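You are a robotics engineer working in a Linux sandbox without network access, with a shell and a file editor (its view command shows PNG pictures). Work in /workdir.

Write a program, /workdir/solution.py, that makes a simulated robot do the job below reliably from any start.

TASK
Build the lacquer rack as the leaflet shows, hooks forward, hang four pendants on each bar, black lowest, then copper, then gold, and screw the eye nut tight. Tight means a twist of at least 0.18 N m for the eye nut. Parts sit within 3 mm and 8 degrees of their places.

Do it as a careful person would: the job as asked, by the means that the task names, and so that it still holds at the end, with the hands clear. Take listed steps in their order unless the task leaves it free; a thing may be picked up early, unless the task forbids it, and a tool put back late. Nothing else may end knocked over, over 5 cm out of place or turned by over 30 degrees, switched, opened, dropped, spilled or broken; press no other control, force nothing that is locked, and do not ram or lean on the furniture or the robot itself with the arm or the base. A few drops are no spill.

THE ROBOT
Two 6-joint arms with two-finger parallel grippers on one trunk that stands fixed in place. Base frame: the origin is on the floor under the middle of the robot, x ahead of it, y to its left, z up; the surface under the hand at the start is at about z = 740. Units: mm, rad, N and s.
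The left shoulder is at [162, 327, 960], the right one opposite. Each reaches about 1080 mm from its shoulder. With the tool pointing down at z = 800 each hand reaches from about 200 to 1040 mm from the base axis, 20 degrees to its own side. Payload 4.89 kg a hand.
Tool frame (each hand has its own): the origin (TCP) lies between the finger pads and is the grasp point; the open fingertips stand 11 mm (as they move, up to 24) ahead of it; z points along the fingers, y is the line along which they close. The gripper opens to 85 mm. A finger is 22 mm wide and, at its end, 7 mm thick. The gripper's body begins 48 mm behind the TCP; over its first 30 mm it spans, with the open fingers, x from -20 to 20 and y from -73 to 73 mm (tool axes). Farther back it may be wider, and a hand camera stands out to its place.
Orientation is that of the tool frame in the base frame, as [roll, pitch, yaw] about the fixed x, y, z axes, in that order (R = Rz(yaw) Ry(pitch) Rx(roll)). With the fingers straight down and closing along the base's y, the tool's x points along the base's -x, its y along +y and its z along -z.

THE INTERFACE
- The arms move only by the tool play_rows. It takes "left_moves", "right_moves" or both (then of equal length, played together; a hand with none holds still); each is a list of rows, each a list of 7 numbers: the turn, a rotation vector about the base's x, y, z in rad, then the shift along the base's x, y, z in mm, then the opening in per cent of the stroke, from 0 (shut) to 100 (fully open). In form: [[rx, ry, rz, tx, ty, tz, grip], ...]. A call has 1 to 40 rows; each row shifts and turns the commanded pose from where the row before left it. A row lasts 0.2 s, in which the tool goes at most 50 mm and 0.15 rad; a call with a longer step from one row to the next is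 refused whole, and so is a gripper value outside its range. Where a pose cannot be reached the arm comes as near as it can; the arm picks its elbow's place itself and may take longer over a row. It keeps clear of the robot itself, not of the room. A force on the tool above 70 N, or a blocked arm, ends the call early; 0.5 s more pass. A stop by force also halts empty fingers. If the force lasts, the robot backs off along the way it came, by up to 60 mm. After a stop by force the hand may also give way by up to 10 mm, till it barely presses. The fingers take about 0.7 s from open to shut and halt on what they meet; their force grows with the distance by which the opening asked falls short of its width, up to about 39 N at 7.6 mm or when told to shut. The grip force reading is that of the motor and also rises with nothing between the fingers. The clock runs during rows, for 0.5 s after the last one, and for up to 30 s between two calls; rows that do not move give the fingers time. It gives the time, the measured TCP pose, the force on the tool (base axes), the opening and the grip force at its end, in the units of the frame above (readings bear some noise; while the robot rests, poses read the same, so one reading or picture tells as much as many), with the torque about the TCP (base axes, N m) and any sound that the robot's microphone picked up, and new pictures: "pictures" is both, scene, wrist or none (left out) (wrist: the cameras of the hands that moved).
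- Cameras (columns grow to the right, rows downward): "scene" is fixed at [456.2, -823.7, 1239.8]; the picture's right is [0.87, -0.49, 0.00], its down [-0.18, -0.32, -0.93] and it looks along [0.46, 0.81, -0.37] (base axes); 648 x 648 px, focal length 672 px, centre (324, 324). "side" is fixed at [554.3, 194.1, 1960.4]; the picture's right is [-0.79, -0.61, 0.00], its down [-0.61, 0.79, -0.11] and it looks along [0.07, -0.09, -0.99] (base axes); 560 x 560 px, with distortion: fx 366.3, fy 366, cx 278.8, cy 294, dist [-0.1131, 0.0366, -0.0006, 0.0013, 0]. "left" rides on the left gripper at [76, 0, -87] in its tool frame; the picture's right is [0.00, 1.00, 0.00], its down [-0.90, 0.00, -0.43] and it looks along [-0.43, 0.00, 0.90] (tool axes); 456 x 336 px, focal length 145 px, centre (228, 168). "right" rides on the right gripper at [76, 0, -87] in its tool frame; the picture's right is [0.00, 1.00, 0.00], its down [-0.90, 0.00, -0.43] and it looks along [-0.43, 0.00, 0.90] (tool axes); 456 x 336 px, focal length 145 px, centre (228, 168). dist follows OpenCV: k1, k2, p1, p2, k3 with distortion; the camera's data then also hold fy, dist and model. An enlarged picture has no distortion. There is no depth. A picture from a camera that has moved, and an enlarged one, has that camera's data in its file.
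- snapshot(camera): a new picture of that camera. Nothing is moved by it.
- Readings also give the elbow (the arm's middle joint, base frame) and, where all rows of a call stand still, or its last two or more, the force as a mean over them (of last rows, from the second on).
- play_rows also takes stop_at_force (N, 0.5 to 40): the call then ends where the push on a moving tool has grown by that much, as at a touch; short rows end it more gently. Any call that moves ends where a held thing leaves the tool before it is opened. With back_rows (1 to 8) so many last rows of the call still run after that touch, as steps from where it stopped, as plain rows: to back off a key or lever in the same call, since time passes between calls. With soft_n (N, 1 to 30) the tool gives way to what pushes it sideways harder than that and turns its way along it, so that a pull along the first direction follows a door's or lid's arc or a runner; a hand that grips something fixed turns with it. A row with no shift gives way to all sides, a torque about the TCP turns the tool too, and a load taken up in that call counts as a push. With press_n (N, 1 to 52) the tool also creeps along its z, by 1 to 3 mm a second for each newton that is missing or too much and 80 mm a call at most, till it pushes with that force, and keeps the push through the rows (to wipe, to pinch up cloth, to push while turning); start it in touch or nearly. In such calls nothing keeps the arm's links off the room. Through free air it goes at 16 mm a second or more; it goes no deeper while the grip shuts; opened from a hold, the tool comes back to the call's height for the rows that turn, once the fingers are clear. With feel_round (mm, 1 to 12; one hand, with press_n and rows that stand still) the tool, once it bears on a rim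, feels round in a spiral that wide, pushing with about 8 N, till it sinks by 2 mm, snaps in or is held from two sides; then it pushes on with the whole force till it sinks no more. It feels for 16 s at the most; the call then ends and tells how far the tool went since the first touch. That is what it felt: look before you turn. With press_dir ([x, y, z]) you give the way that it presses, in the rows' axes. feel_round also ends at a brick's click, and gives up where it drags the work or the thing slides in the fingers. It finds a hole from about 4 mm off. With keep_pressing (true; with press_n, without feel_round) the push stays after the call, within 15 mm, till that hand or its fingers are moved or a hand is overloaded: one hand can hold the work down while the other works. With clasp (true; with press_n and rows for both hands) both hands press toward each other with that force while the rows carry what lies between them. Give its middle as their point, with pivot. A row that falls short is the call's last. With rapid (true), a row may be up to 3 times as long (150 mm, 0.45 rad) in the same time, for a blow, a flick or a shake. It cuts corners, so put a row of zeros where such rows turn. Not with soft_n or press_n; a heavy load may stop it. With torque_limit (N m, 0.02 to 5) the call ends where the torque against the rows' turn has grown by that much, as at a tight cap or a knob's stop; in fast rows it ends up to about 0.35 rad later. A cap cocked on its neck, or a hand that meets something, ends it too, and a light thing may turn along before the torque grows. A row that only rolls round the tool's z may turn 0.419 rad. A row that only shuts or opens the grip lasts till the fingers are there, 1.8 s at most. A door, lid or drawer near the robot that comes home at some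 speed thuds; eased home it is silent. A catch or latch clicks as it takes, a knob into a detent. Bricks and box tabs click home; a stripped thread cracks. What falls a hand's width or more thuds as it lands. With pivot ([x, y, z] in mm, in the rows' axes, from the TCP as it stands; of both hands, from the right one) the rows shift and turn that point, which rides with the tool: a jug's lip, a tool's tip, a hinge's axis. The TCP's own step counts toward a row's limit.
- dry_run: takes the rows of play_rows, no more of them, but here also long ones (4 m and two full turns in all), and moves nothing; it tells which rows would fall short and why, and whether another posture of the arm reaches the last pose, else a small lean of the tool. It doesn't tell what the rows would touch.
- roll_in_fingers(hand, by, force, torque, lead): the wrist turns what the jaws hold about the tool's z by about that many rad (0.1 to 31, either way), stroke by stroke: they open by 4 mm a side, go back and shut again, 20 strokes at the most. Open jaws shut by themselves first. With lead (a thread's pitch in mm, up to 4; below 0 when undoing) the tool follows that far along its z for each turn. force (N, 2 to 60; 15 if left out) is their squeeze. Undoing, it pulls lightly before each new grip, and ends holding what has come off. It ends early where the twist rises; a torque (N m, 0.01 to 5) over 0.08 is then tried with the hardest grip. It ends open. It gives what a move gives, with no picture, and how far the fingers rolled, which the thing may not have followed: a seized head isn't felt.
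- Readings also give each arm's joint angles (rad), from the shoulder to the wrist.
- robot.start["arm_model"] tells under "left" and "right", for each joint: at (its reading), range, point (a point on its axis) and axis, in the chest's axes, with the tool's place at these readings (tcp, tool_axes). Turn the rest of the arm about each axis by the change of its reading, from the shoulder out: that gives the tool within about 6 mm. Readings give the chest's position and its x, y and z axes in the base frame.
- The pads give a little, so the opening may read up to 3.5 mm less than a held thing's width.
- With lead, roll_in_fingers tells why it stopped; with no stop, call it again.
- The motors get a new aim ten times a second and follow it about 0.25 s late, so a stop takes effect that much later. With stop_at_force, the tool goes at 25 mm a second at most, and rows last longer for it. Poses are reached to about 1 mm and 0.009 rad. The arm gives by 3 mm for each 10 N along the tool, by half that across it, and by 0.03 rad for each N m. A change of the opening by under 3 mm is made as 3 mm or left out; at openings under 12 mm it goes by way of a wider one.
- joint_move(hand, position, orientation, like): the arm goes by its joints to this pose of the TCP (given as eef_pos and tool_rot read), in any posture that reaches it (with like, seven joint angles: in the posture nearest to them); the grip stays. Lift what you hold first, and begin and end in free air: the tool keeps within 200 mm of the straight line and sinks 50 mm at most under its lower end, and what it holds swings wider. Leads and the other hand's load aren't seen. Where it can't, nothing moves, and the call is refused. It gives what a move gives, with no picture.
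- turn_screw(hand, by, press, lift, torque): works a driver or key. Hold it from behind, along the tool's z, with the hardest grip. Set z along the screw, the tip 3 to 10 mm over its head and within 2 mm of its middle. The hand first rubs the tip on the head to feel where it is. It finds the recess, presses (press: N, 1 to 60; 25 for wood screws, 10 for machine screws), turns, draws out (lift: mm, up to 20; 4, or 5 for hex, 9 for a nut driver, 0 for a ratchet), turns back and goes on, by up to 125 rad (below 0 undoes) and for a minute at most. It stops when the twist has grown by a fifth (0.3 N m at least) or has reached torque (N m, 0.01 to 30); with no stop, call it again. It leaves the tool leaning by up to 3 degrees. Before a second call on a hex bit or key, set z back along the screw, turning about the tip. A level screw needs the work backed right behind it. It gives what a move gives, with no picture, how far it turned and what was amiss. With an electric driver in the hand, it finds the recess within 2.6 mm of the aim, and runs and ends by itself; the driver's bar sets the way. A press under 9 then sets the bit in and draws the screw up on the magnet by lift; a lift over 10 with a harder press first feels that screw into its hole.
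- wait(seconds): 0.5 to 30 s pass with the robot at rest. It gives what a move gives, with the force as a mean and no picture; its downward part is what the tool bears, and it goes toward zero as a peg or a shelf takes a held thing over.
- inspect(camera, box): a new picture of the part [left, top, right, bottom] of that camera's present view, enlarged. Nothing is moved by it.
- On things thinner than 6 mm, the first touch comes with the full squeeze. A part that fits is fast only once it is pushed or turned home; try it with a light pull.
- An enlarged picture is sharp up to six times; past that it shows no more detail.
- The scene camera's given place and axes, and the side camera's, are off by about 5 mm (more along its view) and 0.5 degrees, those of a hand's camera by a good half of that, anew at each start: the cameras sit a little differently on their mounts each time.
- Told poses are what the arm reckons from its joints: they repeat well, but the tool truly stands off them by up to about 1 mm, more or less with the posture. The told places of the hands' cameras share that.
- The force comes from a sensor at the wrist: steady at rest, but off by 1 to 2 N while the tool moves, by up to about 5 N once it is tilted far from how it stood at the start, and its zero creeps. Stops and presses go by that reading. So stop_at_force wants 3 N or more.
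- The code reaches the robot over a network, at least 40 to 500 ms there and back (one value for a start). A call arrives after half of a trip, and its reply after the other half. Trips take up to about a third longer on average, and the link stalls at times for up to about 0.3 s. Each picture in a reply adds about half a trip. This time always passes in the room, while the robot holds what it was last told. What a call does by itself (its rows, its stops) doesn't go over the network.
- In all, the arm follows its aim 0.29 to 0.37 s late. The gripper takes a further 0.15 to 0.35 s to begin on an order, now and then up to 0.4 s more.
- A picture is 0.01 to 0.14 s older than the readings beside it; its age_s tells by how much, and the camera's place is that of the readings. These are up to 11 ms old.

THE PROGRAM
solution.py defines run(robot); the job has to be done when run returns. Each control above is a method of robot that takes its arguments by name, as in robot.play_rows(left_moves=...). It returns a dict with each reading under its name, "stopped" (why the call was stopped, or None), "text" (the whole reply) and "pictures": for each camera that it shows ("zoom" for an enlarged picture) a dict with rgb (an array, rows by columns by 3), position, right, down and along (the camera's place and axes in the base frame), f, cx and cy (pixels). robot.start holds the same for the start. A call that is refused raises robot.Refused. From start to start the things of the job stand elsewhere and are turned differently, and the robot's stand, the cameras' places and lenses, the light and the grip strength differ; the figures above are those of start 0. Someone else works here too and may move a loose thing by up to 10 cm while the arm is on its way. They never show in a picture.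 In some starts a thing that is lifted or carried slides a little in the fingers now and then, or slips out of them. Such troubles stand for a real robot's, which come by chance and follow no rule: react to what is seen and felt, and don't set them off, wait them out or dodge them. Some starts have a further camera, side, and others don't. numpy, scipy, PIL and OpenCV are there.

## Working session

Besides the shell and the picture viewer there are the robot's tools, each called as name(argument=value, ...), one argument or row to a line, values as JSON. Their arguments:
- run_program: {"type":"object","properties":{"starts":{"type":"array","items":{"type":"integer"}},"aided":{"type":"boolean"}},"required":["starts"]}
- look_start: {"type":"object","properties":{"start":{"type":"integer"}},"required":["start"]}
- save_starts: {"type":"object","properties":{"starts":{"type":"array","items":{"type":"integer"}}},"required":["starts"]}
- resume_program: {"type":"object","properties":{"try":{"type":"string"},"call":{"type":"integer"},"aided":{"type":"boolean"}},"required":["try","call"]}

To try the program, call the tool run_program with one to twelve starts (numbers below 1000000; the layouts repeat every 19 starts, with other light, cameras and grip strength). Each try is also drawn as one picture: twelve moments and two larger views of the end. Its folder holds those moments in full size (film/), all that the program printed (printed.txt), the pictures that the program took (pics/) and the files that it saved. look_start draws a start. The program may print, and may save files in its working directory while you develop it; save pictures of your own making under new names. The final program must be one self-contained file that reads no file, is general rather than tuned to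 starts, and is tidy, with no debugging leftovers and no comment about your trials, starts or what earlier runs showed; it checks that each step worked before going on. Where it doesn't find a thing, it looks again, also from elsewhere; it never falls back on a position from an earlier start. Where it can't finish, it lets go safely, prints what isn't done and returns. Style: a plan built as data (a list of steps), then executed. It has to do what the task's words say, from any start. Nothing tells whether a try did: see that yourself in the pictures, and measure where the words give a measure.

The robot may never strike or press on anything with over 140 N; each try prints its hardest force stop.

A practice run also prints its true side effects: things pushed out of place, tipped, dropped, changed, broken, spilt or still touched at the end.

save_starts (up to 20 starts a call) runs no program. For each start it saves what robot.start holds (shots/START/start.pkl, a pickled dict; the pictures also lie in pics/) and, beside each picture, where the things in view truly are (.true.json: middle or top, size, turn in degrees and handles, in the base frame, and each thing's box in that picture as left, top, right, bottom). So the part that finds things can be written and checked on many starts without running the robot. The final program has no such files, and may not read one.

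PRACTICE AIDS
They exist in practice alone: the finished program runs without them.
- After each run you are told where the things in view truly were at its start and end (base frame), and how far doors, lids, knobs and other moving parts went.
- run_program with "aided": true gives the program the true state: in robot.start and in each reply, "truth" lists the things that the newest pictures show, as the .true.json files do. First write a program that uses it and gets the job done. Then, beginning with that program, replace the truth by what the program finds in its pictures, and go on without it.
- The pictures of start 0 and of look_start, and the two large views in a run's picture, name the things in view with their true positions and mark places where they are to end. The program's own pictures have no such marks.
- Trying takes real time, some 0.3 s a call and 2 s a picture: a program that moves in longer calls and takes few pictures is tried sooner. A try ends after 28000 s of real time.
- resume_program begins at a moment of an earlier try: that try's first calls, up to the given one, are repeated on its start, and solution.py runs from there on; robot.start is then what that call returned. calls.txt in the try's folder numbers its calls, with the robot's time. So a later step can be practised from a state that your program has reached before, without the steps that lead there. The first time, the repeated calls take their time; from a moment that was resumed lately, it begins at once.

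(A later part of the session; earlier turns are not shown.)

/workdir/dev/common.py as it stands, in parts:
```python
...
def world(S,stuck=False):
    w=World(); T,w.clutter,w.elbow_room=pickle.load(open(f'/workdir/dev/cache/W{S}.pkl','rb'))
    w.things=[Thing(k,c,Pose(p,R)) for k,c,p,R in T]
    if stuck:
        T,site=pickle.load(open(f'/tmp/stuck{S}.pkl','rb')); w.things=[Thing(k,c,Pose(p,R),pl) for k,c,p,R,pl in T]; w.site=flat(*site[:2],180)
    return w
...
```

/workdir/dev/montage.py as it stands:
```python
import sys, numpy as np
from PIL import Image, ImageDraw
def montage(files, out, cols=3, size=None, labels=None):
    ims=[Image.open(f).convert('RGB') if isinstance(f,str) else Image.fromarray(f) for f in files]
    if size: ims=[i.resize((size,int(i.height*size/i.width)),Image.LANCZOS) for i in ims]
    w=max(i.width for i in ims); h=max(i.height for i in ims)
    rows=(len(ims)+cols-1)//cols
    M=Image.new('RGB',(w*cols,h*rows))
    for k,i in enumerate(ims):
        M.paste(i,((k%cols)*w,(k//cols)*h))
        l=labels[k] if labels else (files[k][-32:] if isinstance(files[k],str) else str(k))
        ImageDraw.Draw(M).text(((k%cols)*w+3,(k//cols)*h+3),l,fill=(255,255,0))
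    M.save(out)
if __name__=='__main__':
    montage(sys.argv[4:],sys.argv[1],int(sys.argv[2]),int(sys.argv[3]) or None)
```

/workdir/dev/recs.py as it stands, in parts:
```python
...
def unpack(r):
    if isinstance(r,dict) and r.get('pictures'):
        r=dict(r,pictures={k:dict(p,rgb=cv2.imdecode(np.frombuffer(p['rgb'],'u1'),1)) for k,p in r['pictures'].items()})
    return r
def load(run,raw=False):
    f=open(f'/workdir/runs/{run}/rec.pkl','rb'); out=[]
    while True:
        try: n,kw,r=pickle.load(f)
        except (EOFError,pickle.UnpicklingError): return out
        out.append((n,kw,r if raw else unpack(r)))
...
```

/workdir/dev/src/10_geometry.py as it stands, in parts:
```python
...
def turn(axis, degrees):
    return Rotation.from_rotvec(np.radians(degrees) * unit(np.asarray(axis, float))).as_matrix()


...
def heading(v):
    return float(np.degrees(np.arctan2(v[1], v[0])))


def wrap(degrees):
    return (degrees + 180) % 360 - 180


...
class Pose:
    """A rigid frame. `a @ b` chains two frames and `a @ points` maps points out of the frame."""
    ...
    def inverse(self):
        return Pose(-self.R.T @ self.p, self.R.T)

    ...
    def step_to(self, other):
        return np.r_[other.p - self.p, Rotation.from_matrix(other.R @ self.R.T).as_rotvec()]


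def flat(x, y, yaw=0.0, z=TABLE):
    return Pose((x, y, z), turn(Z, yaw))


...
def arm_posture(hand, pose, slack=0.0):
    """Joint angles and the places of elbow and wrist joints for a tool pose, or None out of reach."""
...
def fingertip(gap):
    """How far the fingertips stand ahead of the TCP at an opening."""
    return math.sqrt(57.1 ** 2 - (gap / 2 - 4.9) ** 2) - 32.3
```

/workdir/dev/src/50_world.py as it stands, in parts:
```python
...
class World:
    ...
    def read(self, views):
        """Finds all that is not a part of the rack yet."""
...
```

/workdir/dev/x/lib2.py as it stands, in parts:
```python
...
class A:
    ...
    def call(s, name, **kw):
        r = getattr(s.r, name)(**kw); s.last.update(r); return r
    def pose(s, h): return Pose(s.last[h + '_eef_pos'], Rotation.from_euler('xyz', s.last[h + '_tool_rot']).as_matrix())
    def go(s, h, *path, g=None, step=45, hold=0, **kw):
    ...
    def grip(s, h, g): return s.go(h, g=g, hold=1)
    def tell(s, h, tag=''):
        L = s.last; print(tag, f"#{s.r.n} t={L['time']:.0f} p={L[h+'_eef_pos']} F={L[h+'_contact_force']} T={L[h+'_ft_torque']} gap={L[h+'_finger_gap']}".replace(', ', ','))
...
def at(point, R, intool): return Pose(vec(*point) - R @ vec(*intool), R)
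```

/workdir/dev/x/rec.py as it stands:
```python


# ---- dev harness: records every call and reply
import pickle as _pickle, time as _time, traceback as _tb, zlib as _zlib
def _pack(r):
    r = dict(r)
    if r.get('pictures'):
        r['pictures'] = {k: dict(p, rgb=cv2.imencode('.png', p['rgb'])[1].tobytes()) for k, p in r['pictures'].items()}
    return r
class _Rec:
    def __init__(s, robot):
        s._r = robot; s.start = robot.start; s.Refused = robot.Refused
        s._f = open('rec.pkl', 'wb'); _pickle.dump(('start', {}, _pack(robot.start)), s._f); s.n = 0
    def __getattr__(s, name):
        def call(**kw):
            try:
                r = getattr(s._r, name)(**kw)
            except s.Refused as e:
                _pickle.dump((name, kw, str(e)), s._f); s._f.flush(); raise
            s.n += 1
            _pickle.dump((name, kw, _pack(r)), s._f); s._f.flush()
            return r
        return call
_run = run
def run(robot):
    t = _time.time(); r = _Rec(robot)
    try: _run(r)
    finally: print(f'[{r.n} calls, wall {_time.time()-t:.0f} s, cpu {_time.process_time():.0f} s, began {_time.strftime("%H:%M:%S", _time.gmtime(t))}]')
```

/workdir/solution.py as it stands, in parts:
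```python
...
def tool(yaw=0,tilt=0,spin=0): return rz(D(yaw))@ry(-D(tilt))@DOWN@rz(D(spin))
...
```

```bash
cd /workdir && cat dev/x/lib2.py
```

```text
def lean_and_roll(hand, pose):
    along = pose.R[:, 2]
    axis = np.cross(-Z, along); size = np.linalg.norm(axis)
    lean = axis / size * math.atan2(size, -along[2]) if size > 1e-9 else np.zeros(3)
    across = Rotation.from_rotvec(-lean).apply(pose.R[:, 0])
    yaw = heading(-across)
    post = arm_posture(hand, pose)
    if post is None: print('unreachable', hand, pose.p.round(), along.round(2)); return np.r_[pose.p, lean, yaw]
    near = -SIDE[hand] * np.degrees(post[0][0] - post[0][5])
    return np.r_[pose.p, lean, near + wrap(yaw - near)]
def between(hand, a, b, step=45):
    u, v = lean_and_roll(hand, a), lean_and_roll(hand, b); d = v - u
    n = int(max(np.linalg.norm(d[:3]) / step, np.hypot(np.linalg.norm(d[3:6]), np.radians(d[6])) / .125)) + 1
    return [Pose(w[:3], Rotation.from_rotvec(w[3:6]).as_matrix() @ tool(w[6])) for w in u + d * np.arange(1, n + 1)[:, None] / n]
class A:
    def __init__(s, robot):
        s.r = robot; s.last = dict(robot.start); s.g = {h: min(100, s.last[h + '_finger_gap'] / .85) for h in HANDS}
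    def call(s, name, **kw):
        r = getattr(s.r, name)(**kw); s.last.update(r); return r
    def pose(s, h): return Pose(s.last[h + '_eef_pos'], Rotation.from_euler('xyz', s.last[h + '_tool_rot']).as_matrix())
    def go(s, h, *path, g=None, step=45, hold=0, **kw):
        if g is not None: s.g[h] = g
        cur = s.pose(h); rows = []
        for k, p in enumerate(path):
            if not isinstance(p, Pose): p = cur + vec(*p)
            for q in between(h, cur, p, step):
                d = cur.step_to(q); rows.append([*d[3:], *d[:3], s.g[h]]); cur = q
            if k < len(path) - 1 and step > 20: rows.append([0] * 6 + [s.g[h]])
        rows += [[0] * 6 + [s.g[h]]] * hold
        for i in range(0, len(rows), 40):
            r = s.call('play_rows', **{h + '_moves': [[float(v) for v in x] for x in rows[i:i + 40]]}, **kw)
            if r['stopped']: s.tell(h, 'STOP ' + r['stopped'][:60]); break
        return r
    def grip(s, h, g): return s.go(h, g=g, hold=1)
    def tell(s, h, tag=''):
        L = s.last; print(tag, f"#{s.r.n} t={L['time']:.0f} p={L[h+'_eef_pos']} F={L[h+'_contact_force']} T={L[h+'_ft_torque']} gap={L[h+'_finger_gap']}".replace(', ', ','))
    def extra(s): print('   ', [l for l in s.last['text'].split('\n') if l and not l.startswith(('left_', 'right_', 'chest', 'time', 'left j', 'right j'))])
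    def zoom(s, cam, P, k):
        if cam in HANDS:
            T = s.pose(cam); c = dict(position=T @ [76, 0, -87], right=T.R @ [0, 1, 0], down=T.R @ [-.904, 0, -.428], along=T.R @ [-.428, 0, .904], f=145.2, cx=228, cy=168); W, H = 456, 336
        else:
            if not hasattr(s, 'sc'): s.sc = s.r.snapshot(camera=cam)['pictures'][cam]
            c = s.sc; H, W = c['rgb'].shape[:2]
        d = np.array(P, float) - c['position']; z = d @ c['along']
        u, v = c['cx'] + c['f'] * (d @ c['right']) / z, c['cy'] + c['f'] * (d @ c['down']) / z
        w, h = W / k, H / k; l = min(max(u - w / 2, 0), W - w); t = min(max(v - h / 2, 0), H - h)
        return s.r.inspect(camera=cam, box=[round(l), round(t), round(l + w), round(t + h)])['pictures']['zoom']
def at(point, R, intool): return Pose(vec(*point) - R @ vec(*intool), R)
```

```bash
cd /workdir && cat > dev/x/e8.py <<'E'
def run(robot):
    x=A(robot); h='left'; x.g[h]=0
    def foot(tag,want=None):
        r=x.call('play_rows',left_moves=[[0]*6+[x.g[h]]]*2,pictures='scene'); t=[t for t in r['truth'] if 'foot' in t['name']][0]
        R=turn(Z,t['yaw']-90); F=Pose(vec(*t['centre'][:2],740)-25*R[:,0],R)
        print(tag,'z',t['centre'][2],'tilt',t['tilt'],'err',None if want is None else (want.step_to(F)*(1,1,1,57,57,57))[[0,1,5]].round(1),'F',x.last[h+'_contact_force'],'T',x.last[h+'_ft_torque'],x.last[h+'_finger_gap']); return F
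    def slide(F,targets,tag):
        held=x.pose(h).inverse()@F
        x.go(h,(0,0,12),step=4,hold=1); foot(tag+' up')
        for T in targets:
            a=x.pose(h); b=T@held.inverse()+12*Z; d=a.step_to(b); n=int(max(np.linalg.norm(d[:3])/8,abs(d[5])/.06))+1
            r=x.call('play_rows',left_moves=[[*map(float,d[3:]/n),*map(float,d[:3]/n),x.g[h]]]*n); foot(tag+' moved '+str(r['stopped'] or '')[:40],T)
        x.go(h,(0,0,-12),step=4); x.grip(h,45); return foot(tag+' down',T)
    def at_centre(cx,cy,yaw): return flat(cx,cy,yaw)@Pose((-25,0,0))
    F=foot('start')
    F=slide(F,[at_centre(770,70,-24),at_centre(770,70,-90)],'top')
    x.go(h,(0,0,90))
    G=F@at((0,0,70),tool(90,40),(0,0,fingertip(8)-10)); print(arm_posture(h,G) is not None)
    x.go(h,(-150,0,0),G+-130*G.R[:,2],G,hold=1); x.grip(h,0)
    F=slide(F,[at_centre(770,120,-90),at_centre(770,120,-135),at_centre(770,60,-180)],'low')
    G=F@at((0,0,70),tool(90,40),(0,0,fingertip(8)-10)); x.go(h,G,hold=1); x.grip(h,5.5); x.tell(h,'weak'); print(x.last[h+'_gripper_force'])
    F=slide(F,[at_centre(770,110,-180),at_centre(770,110,-135)],'weaklow')
E
cat dev/src/00* dev/src/10* dev/x/lib2.py dev/x/e8.py dev/x/rec.py > solution.py
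```

```text
(no output)
```

resume_program(
  try="014_start6",
  call=53,
  aided=true,
)

```text
start 6: the program ran to its end; ended at 172 s after 35 calls; force stops 0; side effects: none; picture: runs/016_start6/film.png
truly, at the start (base frame, mm): rack foot middle [786.0, 146.0, 859.0], turned 66.0 degrees; spacer sleeve middle [828.0, 429.0, 767.0], turned -118.0 degrees; hook bar middle [621.0, 96.0, 748.0], turned -100.0 degrees; black fan pendant middle [705.0, 285.0, 770.0], turned -90.0 degrees; black fan pendant middle [741.0, -125.0, 770.0], turned -90.0 degrees; black fan pendant middle [813.0, 285.0, 770.0], turned -90.0 degrees; black fan pendant middle [849.0, -125.0, 770.0], turned -90.0 degrees; spacer sleeve middle [661.0, 347.0, 767.0], turned 22.0 degrees; hook bar middle [911.0, 76.0, 748.0], turned -88.0 degrees; copper fan pendant middle [705.0, -125.0, 770.0], turned -90.0 degrees; copper fan pendant middle [777.0, 285.0, 770.0], turned -90.0 degrees; copper fan pendant middle [813.0, -125.0, 770.0], turned -90.0 degrees; copper fan pendant middle [885.0, 285.0, 770.0], turned -90.0 degrees; spacer sleeve middle [1020.0, -185.0, 767.0], turned 138.0 degrees; hook bar middle [974.0, 80.0, 748.0], turned -90.0 degrees; gold fan pendant middle [741.0, 285.0, 770.0], turned -90.0 degrees
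truly, at the end (base frame, mm): rack foot middle [772.0, 103.0, 859.0], turned -46.0 degrees; spacer sleeve middle [828.0, 429.0, 767.0], turned -118.0 degrees; hook bar middle [628.0, 148.0, 748.0], turned -89.0 degrees; black fan pendant middle [705.0, 285.0, 770.0], turned -90.0 degrees; black fan pendant middle [741.0, -125.0, 770.0], turned -90.0 degrees; black fan pendant middle [813.0, 285.0, 770.0], turned -90.0 degrees; black fan pendant middle [849.0, -125.0, 770.0], turned -90.0 degrees; spacer sleeve middle [661.0, 347.0, 767.0], turned 22.0 degrees; hook bar middle [912.0, 74.0, 748.0], turned -80.0 degrees; copper fan pendant middle [705.0, -125.0, 770.0], turned -90.0 degrees; copper fan pendant middle [777.0, 285.0, 770.0], turned -90.0 degrees; copper fan pendant middle [813.0, -125.0, 770.0], turned -90.0 degrees; copper fan pendant middle [885.0, 285.0, 770.0], turned -90.0 degrees; spacer sleeve middle [1020.0, -185.0, 767.0], turned 138.0 degrees; hook bar middle [974.0, 80.0, 748.0], turned -90.0 degrees; gold fan pendant middle [741.0, 285.0, 770.0], turned -90.0 degrees
start z 859.0 tilt 0 err None F [0.8, -0.1, 1.2] T [-0.06, -0.02, 0.04] 8.0
top up z 860.0 tilt 1 err None F [0.2, -0.2, -19.6] T [0.18, 0.39, -0.03] 8.0
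top moved  z 874.0 tilt 13 err [ 5. 24.  0.] F [-4.4, 10.1, -0.2] T [0.47, 0.67, 0.23] 8.8
top moved stopped in row 20 (left hand): the held  z 865.0 tilt 5 err [41.9 30.9 28.9] F [0.1, 0.1, 0.1] T [-0.02, 0.02, 0.0] 0.0
top down z 865.0 tilt 5 err [41.9 30.9 28.9] F [0.0, -0.4, -0.1] T [0.06, 0.01, 0.0] 38.0
True
low up z 867.0 tilt 5 err None F [-0.7, 1.4, -19.6] T [0.1, 0.32, -0.12] 8.0
low moved  z 859.0 tilt 0 err [ 0.6 -4.   1. ] F [0.3, 0.2, -17.5] T [0.37, 0.27, -0.17] 8.0
low moved  z 859.0 tilt 0 err [-6.2  2.5 29.8] F [-7.5, 3.2, 0.7] T [0.2, -0.18, 0.05] 14.8
low moved  z 867.0 tilt 8 err [ 0.8 33.  66.7] F [-6.8, 12.4, 14.6] T [-0.88, -0.41, -0.19] 16.4
low down z 865.0 tilt 9 err [-2.8 31.8 65.7] F [-8.5, 16.9, 17.5] T [-0.84, -0.34, -0.21] 38.4
weak #26 t=153 p=[785.2,92.8,811.2] F=[5.4,10.2,-0.2] T=[0.15,-0.07,-0.09] gap=8.0
7.0
weaklow up z 859.0 tilt 0 err None F [2.9, 5.5, -7.1] T [0.15, -0.04, -0.1] 8.4
weaklow moved  z 859.0 tilt 0 err [-3.9 -1.8 49.7] F [-2.0, -4.1, -5.0] T [0.2, -0.33, 0.0] 17.2
weaklow moved  z 859.0 tilt 0 err [ 2.3 -7.3 -1. ] F [2.4, -8.1, -3.8] T [0.39, -0.13, -0.32] 8.4
weaklow down z 859.0 tilt 0 err [ 2.3 -7.3 -1. ] F [1.7, -0.4, 0.6] T [0.07, 0.22, -0.16] 38.8
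[35 calls, wall 108 s, cpu 1 s, began 15:06:31]
```

```bash
cd /workdir
python3 - <<'E'
exec(open('/workdir/dev/common.py').read())
for S in range(19):
    w=world(S); c=np.mean([s.pose.p for s in w.all('stand')],0); f=w.all('foot')[0].pose; m=f@(25*X)-c; n=w.all('nut')[0].pose
    print(S,c[:2].round(),'plate',m[:2].round(),'yaw',round(wrap(heading(f.R[:,0])-180)),'nut',n.p[:2].round(),round(heading(n.R[:,2])),'sleeves',[tuple((s.pose.p-c)[:2].round().astype(int).tolist()) for s in w.all('sleeve')])
E
```

```text
0 [844. -20.] plate [ 8. 18.] yaw -5 nut [1091. -275.] -63 sleeves [(83, 344), (-200, -90), (-95, 61)]
1 [ 795. -120.] plate [ 7. 42.] yaw 4 nut [1109. -383.] -168 sleeves [(-131, 185), (-110, 289), (207, -266)]
2 [ 694. -120.] plate [-12. -18.] yaw 29 nut [ 776. -394.] 150 sleeves [(31, 115), (202, 348), (-167, -78)]
3 [ 795. -120.] plate [-29.  43.] yaw 164 nut [ 958. -395.] 93 sleeves [(154, 212), (30, -78), (58, 282)]
4 [794.  30.] plate [-11.  -4.] yaw -5 nut [ 951. -222.] -45 sleeves [(-119, 283), (5, 281), (43, -263)]
5 [745.  30.] plate [10.  0.] yaw 0 nut [ 815. -254.] -12 sleeves [(-46, -132), (50, 301), (15, 124)]
6 [795.  80.] plate [-8. 66.] yaw 156 nut [ 952. -134.] 137 sleeves [(-134, 268), (32, 349), (224, -264)]
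7 [645. -70.] plate [ 14. -14.] yaw 1 nut [ 792. -260.] 147 sleeves [(4, 133), (-82, 117), (28, -142)]
8 [645. -19.] plate [-23. -29.] yaw 17 nut [ 800. -200.] 68 sleeves [(30, 110), (163, -248), (174, 219)]
9 [745. -70.] plate [-21.  20.] yaw -109 nut [ 912. -254.] -157 sleeves [(207, -257), (97, 276), (-122, 278)]
10 [ 793. -120.] plate [13.  0.] yaw 0 nut [ 692. -176.] -56 sleeves [(-78, 294), (33, -114), (-92, 124)]
11 [795. -21.] plate [-42. -37.] yaw 4 nut [1006. -300.] 48 sleeves [(194, 291), (147, -261), (92, 267)]
12 [745.  31.] plate [-21.  30.] yaw 165 nut [ 910. -175.] -123 sleeves [(233, 255), (166, 175), (-32, -265)]
13 [ 795. -120.] plate [-21.  16.] yaw 3 nut [ 705. -221.] -77 sleeves [(-183, 168), (-62, 304), (14, -124)]
14 [846. -20.] plate [-9. 57.] yaw 17 nut [1052. -281.] 175 sleeves [(-51, -111), (101, 384), (3, 273)]
15 [746. -70.] plate [-25. -12.] yaw -2 nut [ 946. -341.] 162 sleeves [(66, 291), (-13, 105), (169, -153)]
16 [695. -20.] plate [13.  6.] yaw -5 nut [ 545. -222.] -20 sleeves [(44, 323), (-83, 113), (0, -145)]
17 [794.  80.] plate [-12.  -8.] yaw 4 nut [844. -61.] -155 sleeves [(168, -230), (-139, 298), (29, 134)]
18 [745.  30.] plate [-12.  45.] yaw 6 nut [ 539. -160.] 80 sleeves [(190, 330), (112, -74), (42, -112)]
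```

```bash
cd /workdir && cat > dev/pic.py <<'E'
"""python3 dev/pic.py RUN cols size call..."""
exec(open('/workdir/dev/common.py').read())
L=[c for c in recs.load(sys.argv[1],raw=True) if not isinstance(c[2],str)]
N=list(map(int,sys.argv[4:])); ims=[list(recs.unpack(L[n][2])['pictures'].values())[0]['rgb'] for n in N]
montage(ims,'/workdir/dev/v/m1.png',int(sys.argv[2]),int(sys.argv[3]) or None,list(map(str,N)))
E
python3 dev/pic.py 014_start5 3 0 259 318 319 264 323 65; for s in 5 11 17; do grep "see_held" runs/014_start$s/trace.txt | awk '{print $5,$6,$10,$11}' | tr '\n' ';'; echo; done
```

```text
sleeve m0.71 (-0.0,0.1,0.1) (-1.0,-0.0,0.0);bar m0.97 (-0.0,-0.1,-0.2) (0.0,-0.0,-0.0);pendant m0.57 (0.2,-0.0,0.3) (0.1,0.5,0.0);pendant m0.55 (0.0,-0.0,0.3) (0.4,-0.3,-0.0);pendant m0.57 (-0.7,0.0,0.1) (-0.2,1.2,0.0);pendant m0.57 (-0.1,0.0,-0.5) (0.1,0.5,0.0);sleeve m0.78 (0.0,0.7,0.6) (1.3,-0.0,-0.0);bar m0.85 (0.0,1.4,0.8) (0.4,-0.0,0.0);pendant m0.60 (-0.0,0.0,1.0) (0.5,0.8,-0.0);pendant m0.60 (-0.2,0.0,0.4) (0.4,1.1,-0.0);pendant m0.61 (-0.0,0.0,0.3) (0.0,1.1,-0.0);pendant m0.62 (-1.0,0.0,-1.6) (0.4,0.0,0.0);sleeve m0.68 (0.0,0.1,0.5) (-1.3,-0.0,0.0);bar m0.96 (-0.0,0.3,0.7) (0.1,-0.0,0.0);pendant m0.59 (-0.3,0.0,0.4) (0.7,0.9,0.0);pendant m0.59 (-0.8,-0.0,0.7) (0.7,0.7,-0.0);pendant m0.34 (-2.7,0.0,-4.1) (-0.4,3.4,0.0);
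sleeve m0.84 (0.0,1.9,1.7) (-2.0,0.0,-0.0);bar m0.96 (-0.0,0.2,0.5) (-0.3,0.0,-0.0);pendant m0.61 (-0.3,0.0,-0.3) (-0.8,0.9,-0.0);pendant m0.57 (-0.4,-0.0,0.3) (0.0,-0.2,0.0);pendant m0.57 (-0.6,0.0,0.3) (-0.6,1.5,-0.0);pendant m0.56 (-0.1,0.0,0.6) (-0.4,0.4,-0.0);sleeve m0.88 (-0.0,2.3,1.5) (-1.2,0.0,-0.0);bar m0.96 (-0.0,-0.2,0.7) (0.5,0.0,0.0);pendant m0.59 (-0.5,0.0,0.7) (0.8,1.0,-0.0);pendant m0.56 (-0.9,0.0,0.8) (-0.1,1.0,-0.0);pendant m0.59 (-0.4,-0.0,0.7) (-0.8,0.7,0.0);pendant m0.58 (0.4,-0.0,0.0) (-0.0,0.1,0.0);sleeve m0.75 (0.0,1.0,-0.3) (-1.9,0.0,0.0);bar m0.88 (-0.0,1.8,0.5) (0.0,0.0,0.0);pendant m0.62 (-0.9,-0.0,-0.2) (-0.2,0.9,0.0);pendant m0.61 (-0.4,0.0,0.3) (1.5,0.1,0.0);pendant m0.49 (-0.7,-0.0,0.8) (0.2,0.3,-0.0);pendant m0.61 (-0.6,-0.0,0.7) (0.4,0.4,-0.0);
sleeve m0.78 (0.0,-0.9,-0.7) (0.7,-0.0,0.0);bar m0.94 (0.0,0.6,0.1) (-0.3,0.0,0.0);pendant m0.56 (-0.2,-0.0,-0.8) (-1.0,1.0,-0.0);pendant m0.53 (-0.2,-0.0,-0.4) (0.0,-0.6,0.0);pendant m0.59 (-0.3,-0.0,-0.5) (-0.2,0.9,-0.0);pendant m0.56 (-0.6,0.0,-0.2) (-0.4,-0.5,-0.0);sleeve m0.78 (-0.0,-0.9,-0.2) (0.4,-0.0,-0.0);bar m0.93 (-0.0,0.0,0.5) (-0.1,0.0,-0.0);pendant m0.55 (0.8,0.0,0.4) (-0.0,-0.1,0.0);pendant m0.59 (-1.6,-0.0,-0.2) (-0.3,1.2,0.0);pendant m0.61 (-0.7,0.0,-0.1) (-0.3,1.0,0.0);pendant m0.58 (-0.1,0.0,0.4) (0.1,0.9,-0.0);sleeve m0.76 (0.0,1.3,-0.5) (-2.2,0.0,0.0);bar m0.85 (-0.0,0.5,-0.3) (0.5,-0.0,-0.0);pendant m0.61 (-0.8,0.0,0.2) (1.2,0.7,0.0);pendant m0.59 (-0.2,-0.0,0.3) (0.8,0.4,-0.0);pendant m0.50 (-1.1,0.0,-0.6) (0.1,0.6,0.0);pendant m0.61 (0.0,0.0,-0.4) (-0.7,0.3,0.0);
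```

View /workdir/dev/v/m1.png

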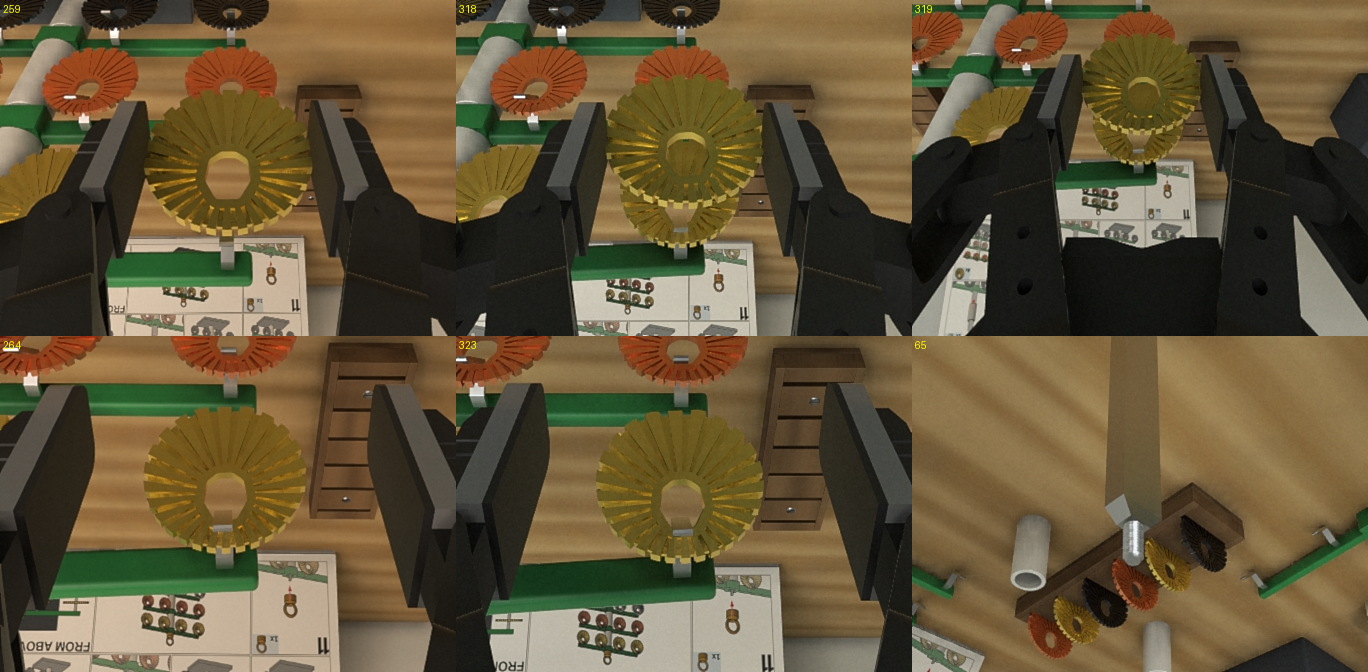

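```bash
cd /workdir; wc -l dev/src/*.py
```

```text
   13 dev/src/00_head.py
  110 dev/src/10_geometry.py
  162 dev/src/20_shapes.py
  160 dev/src/30_camera.py
  112 dev/src/40_fit.py
  116 dev/src/45_survey.py
  114 dev/src/50_world.py
  141 dev/src/55_space.py
  203 dev/src/60_moves.py
   94 dev/src/70_arm.py
  386 dev/src/80_job.py
 1611 total
```

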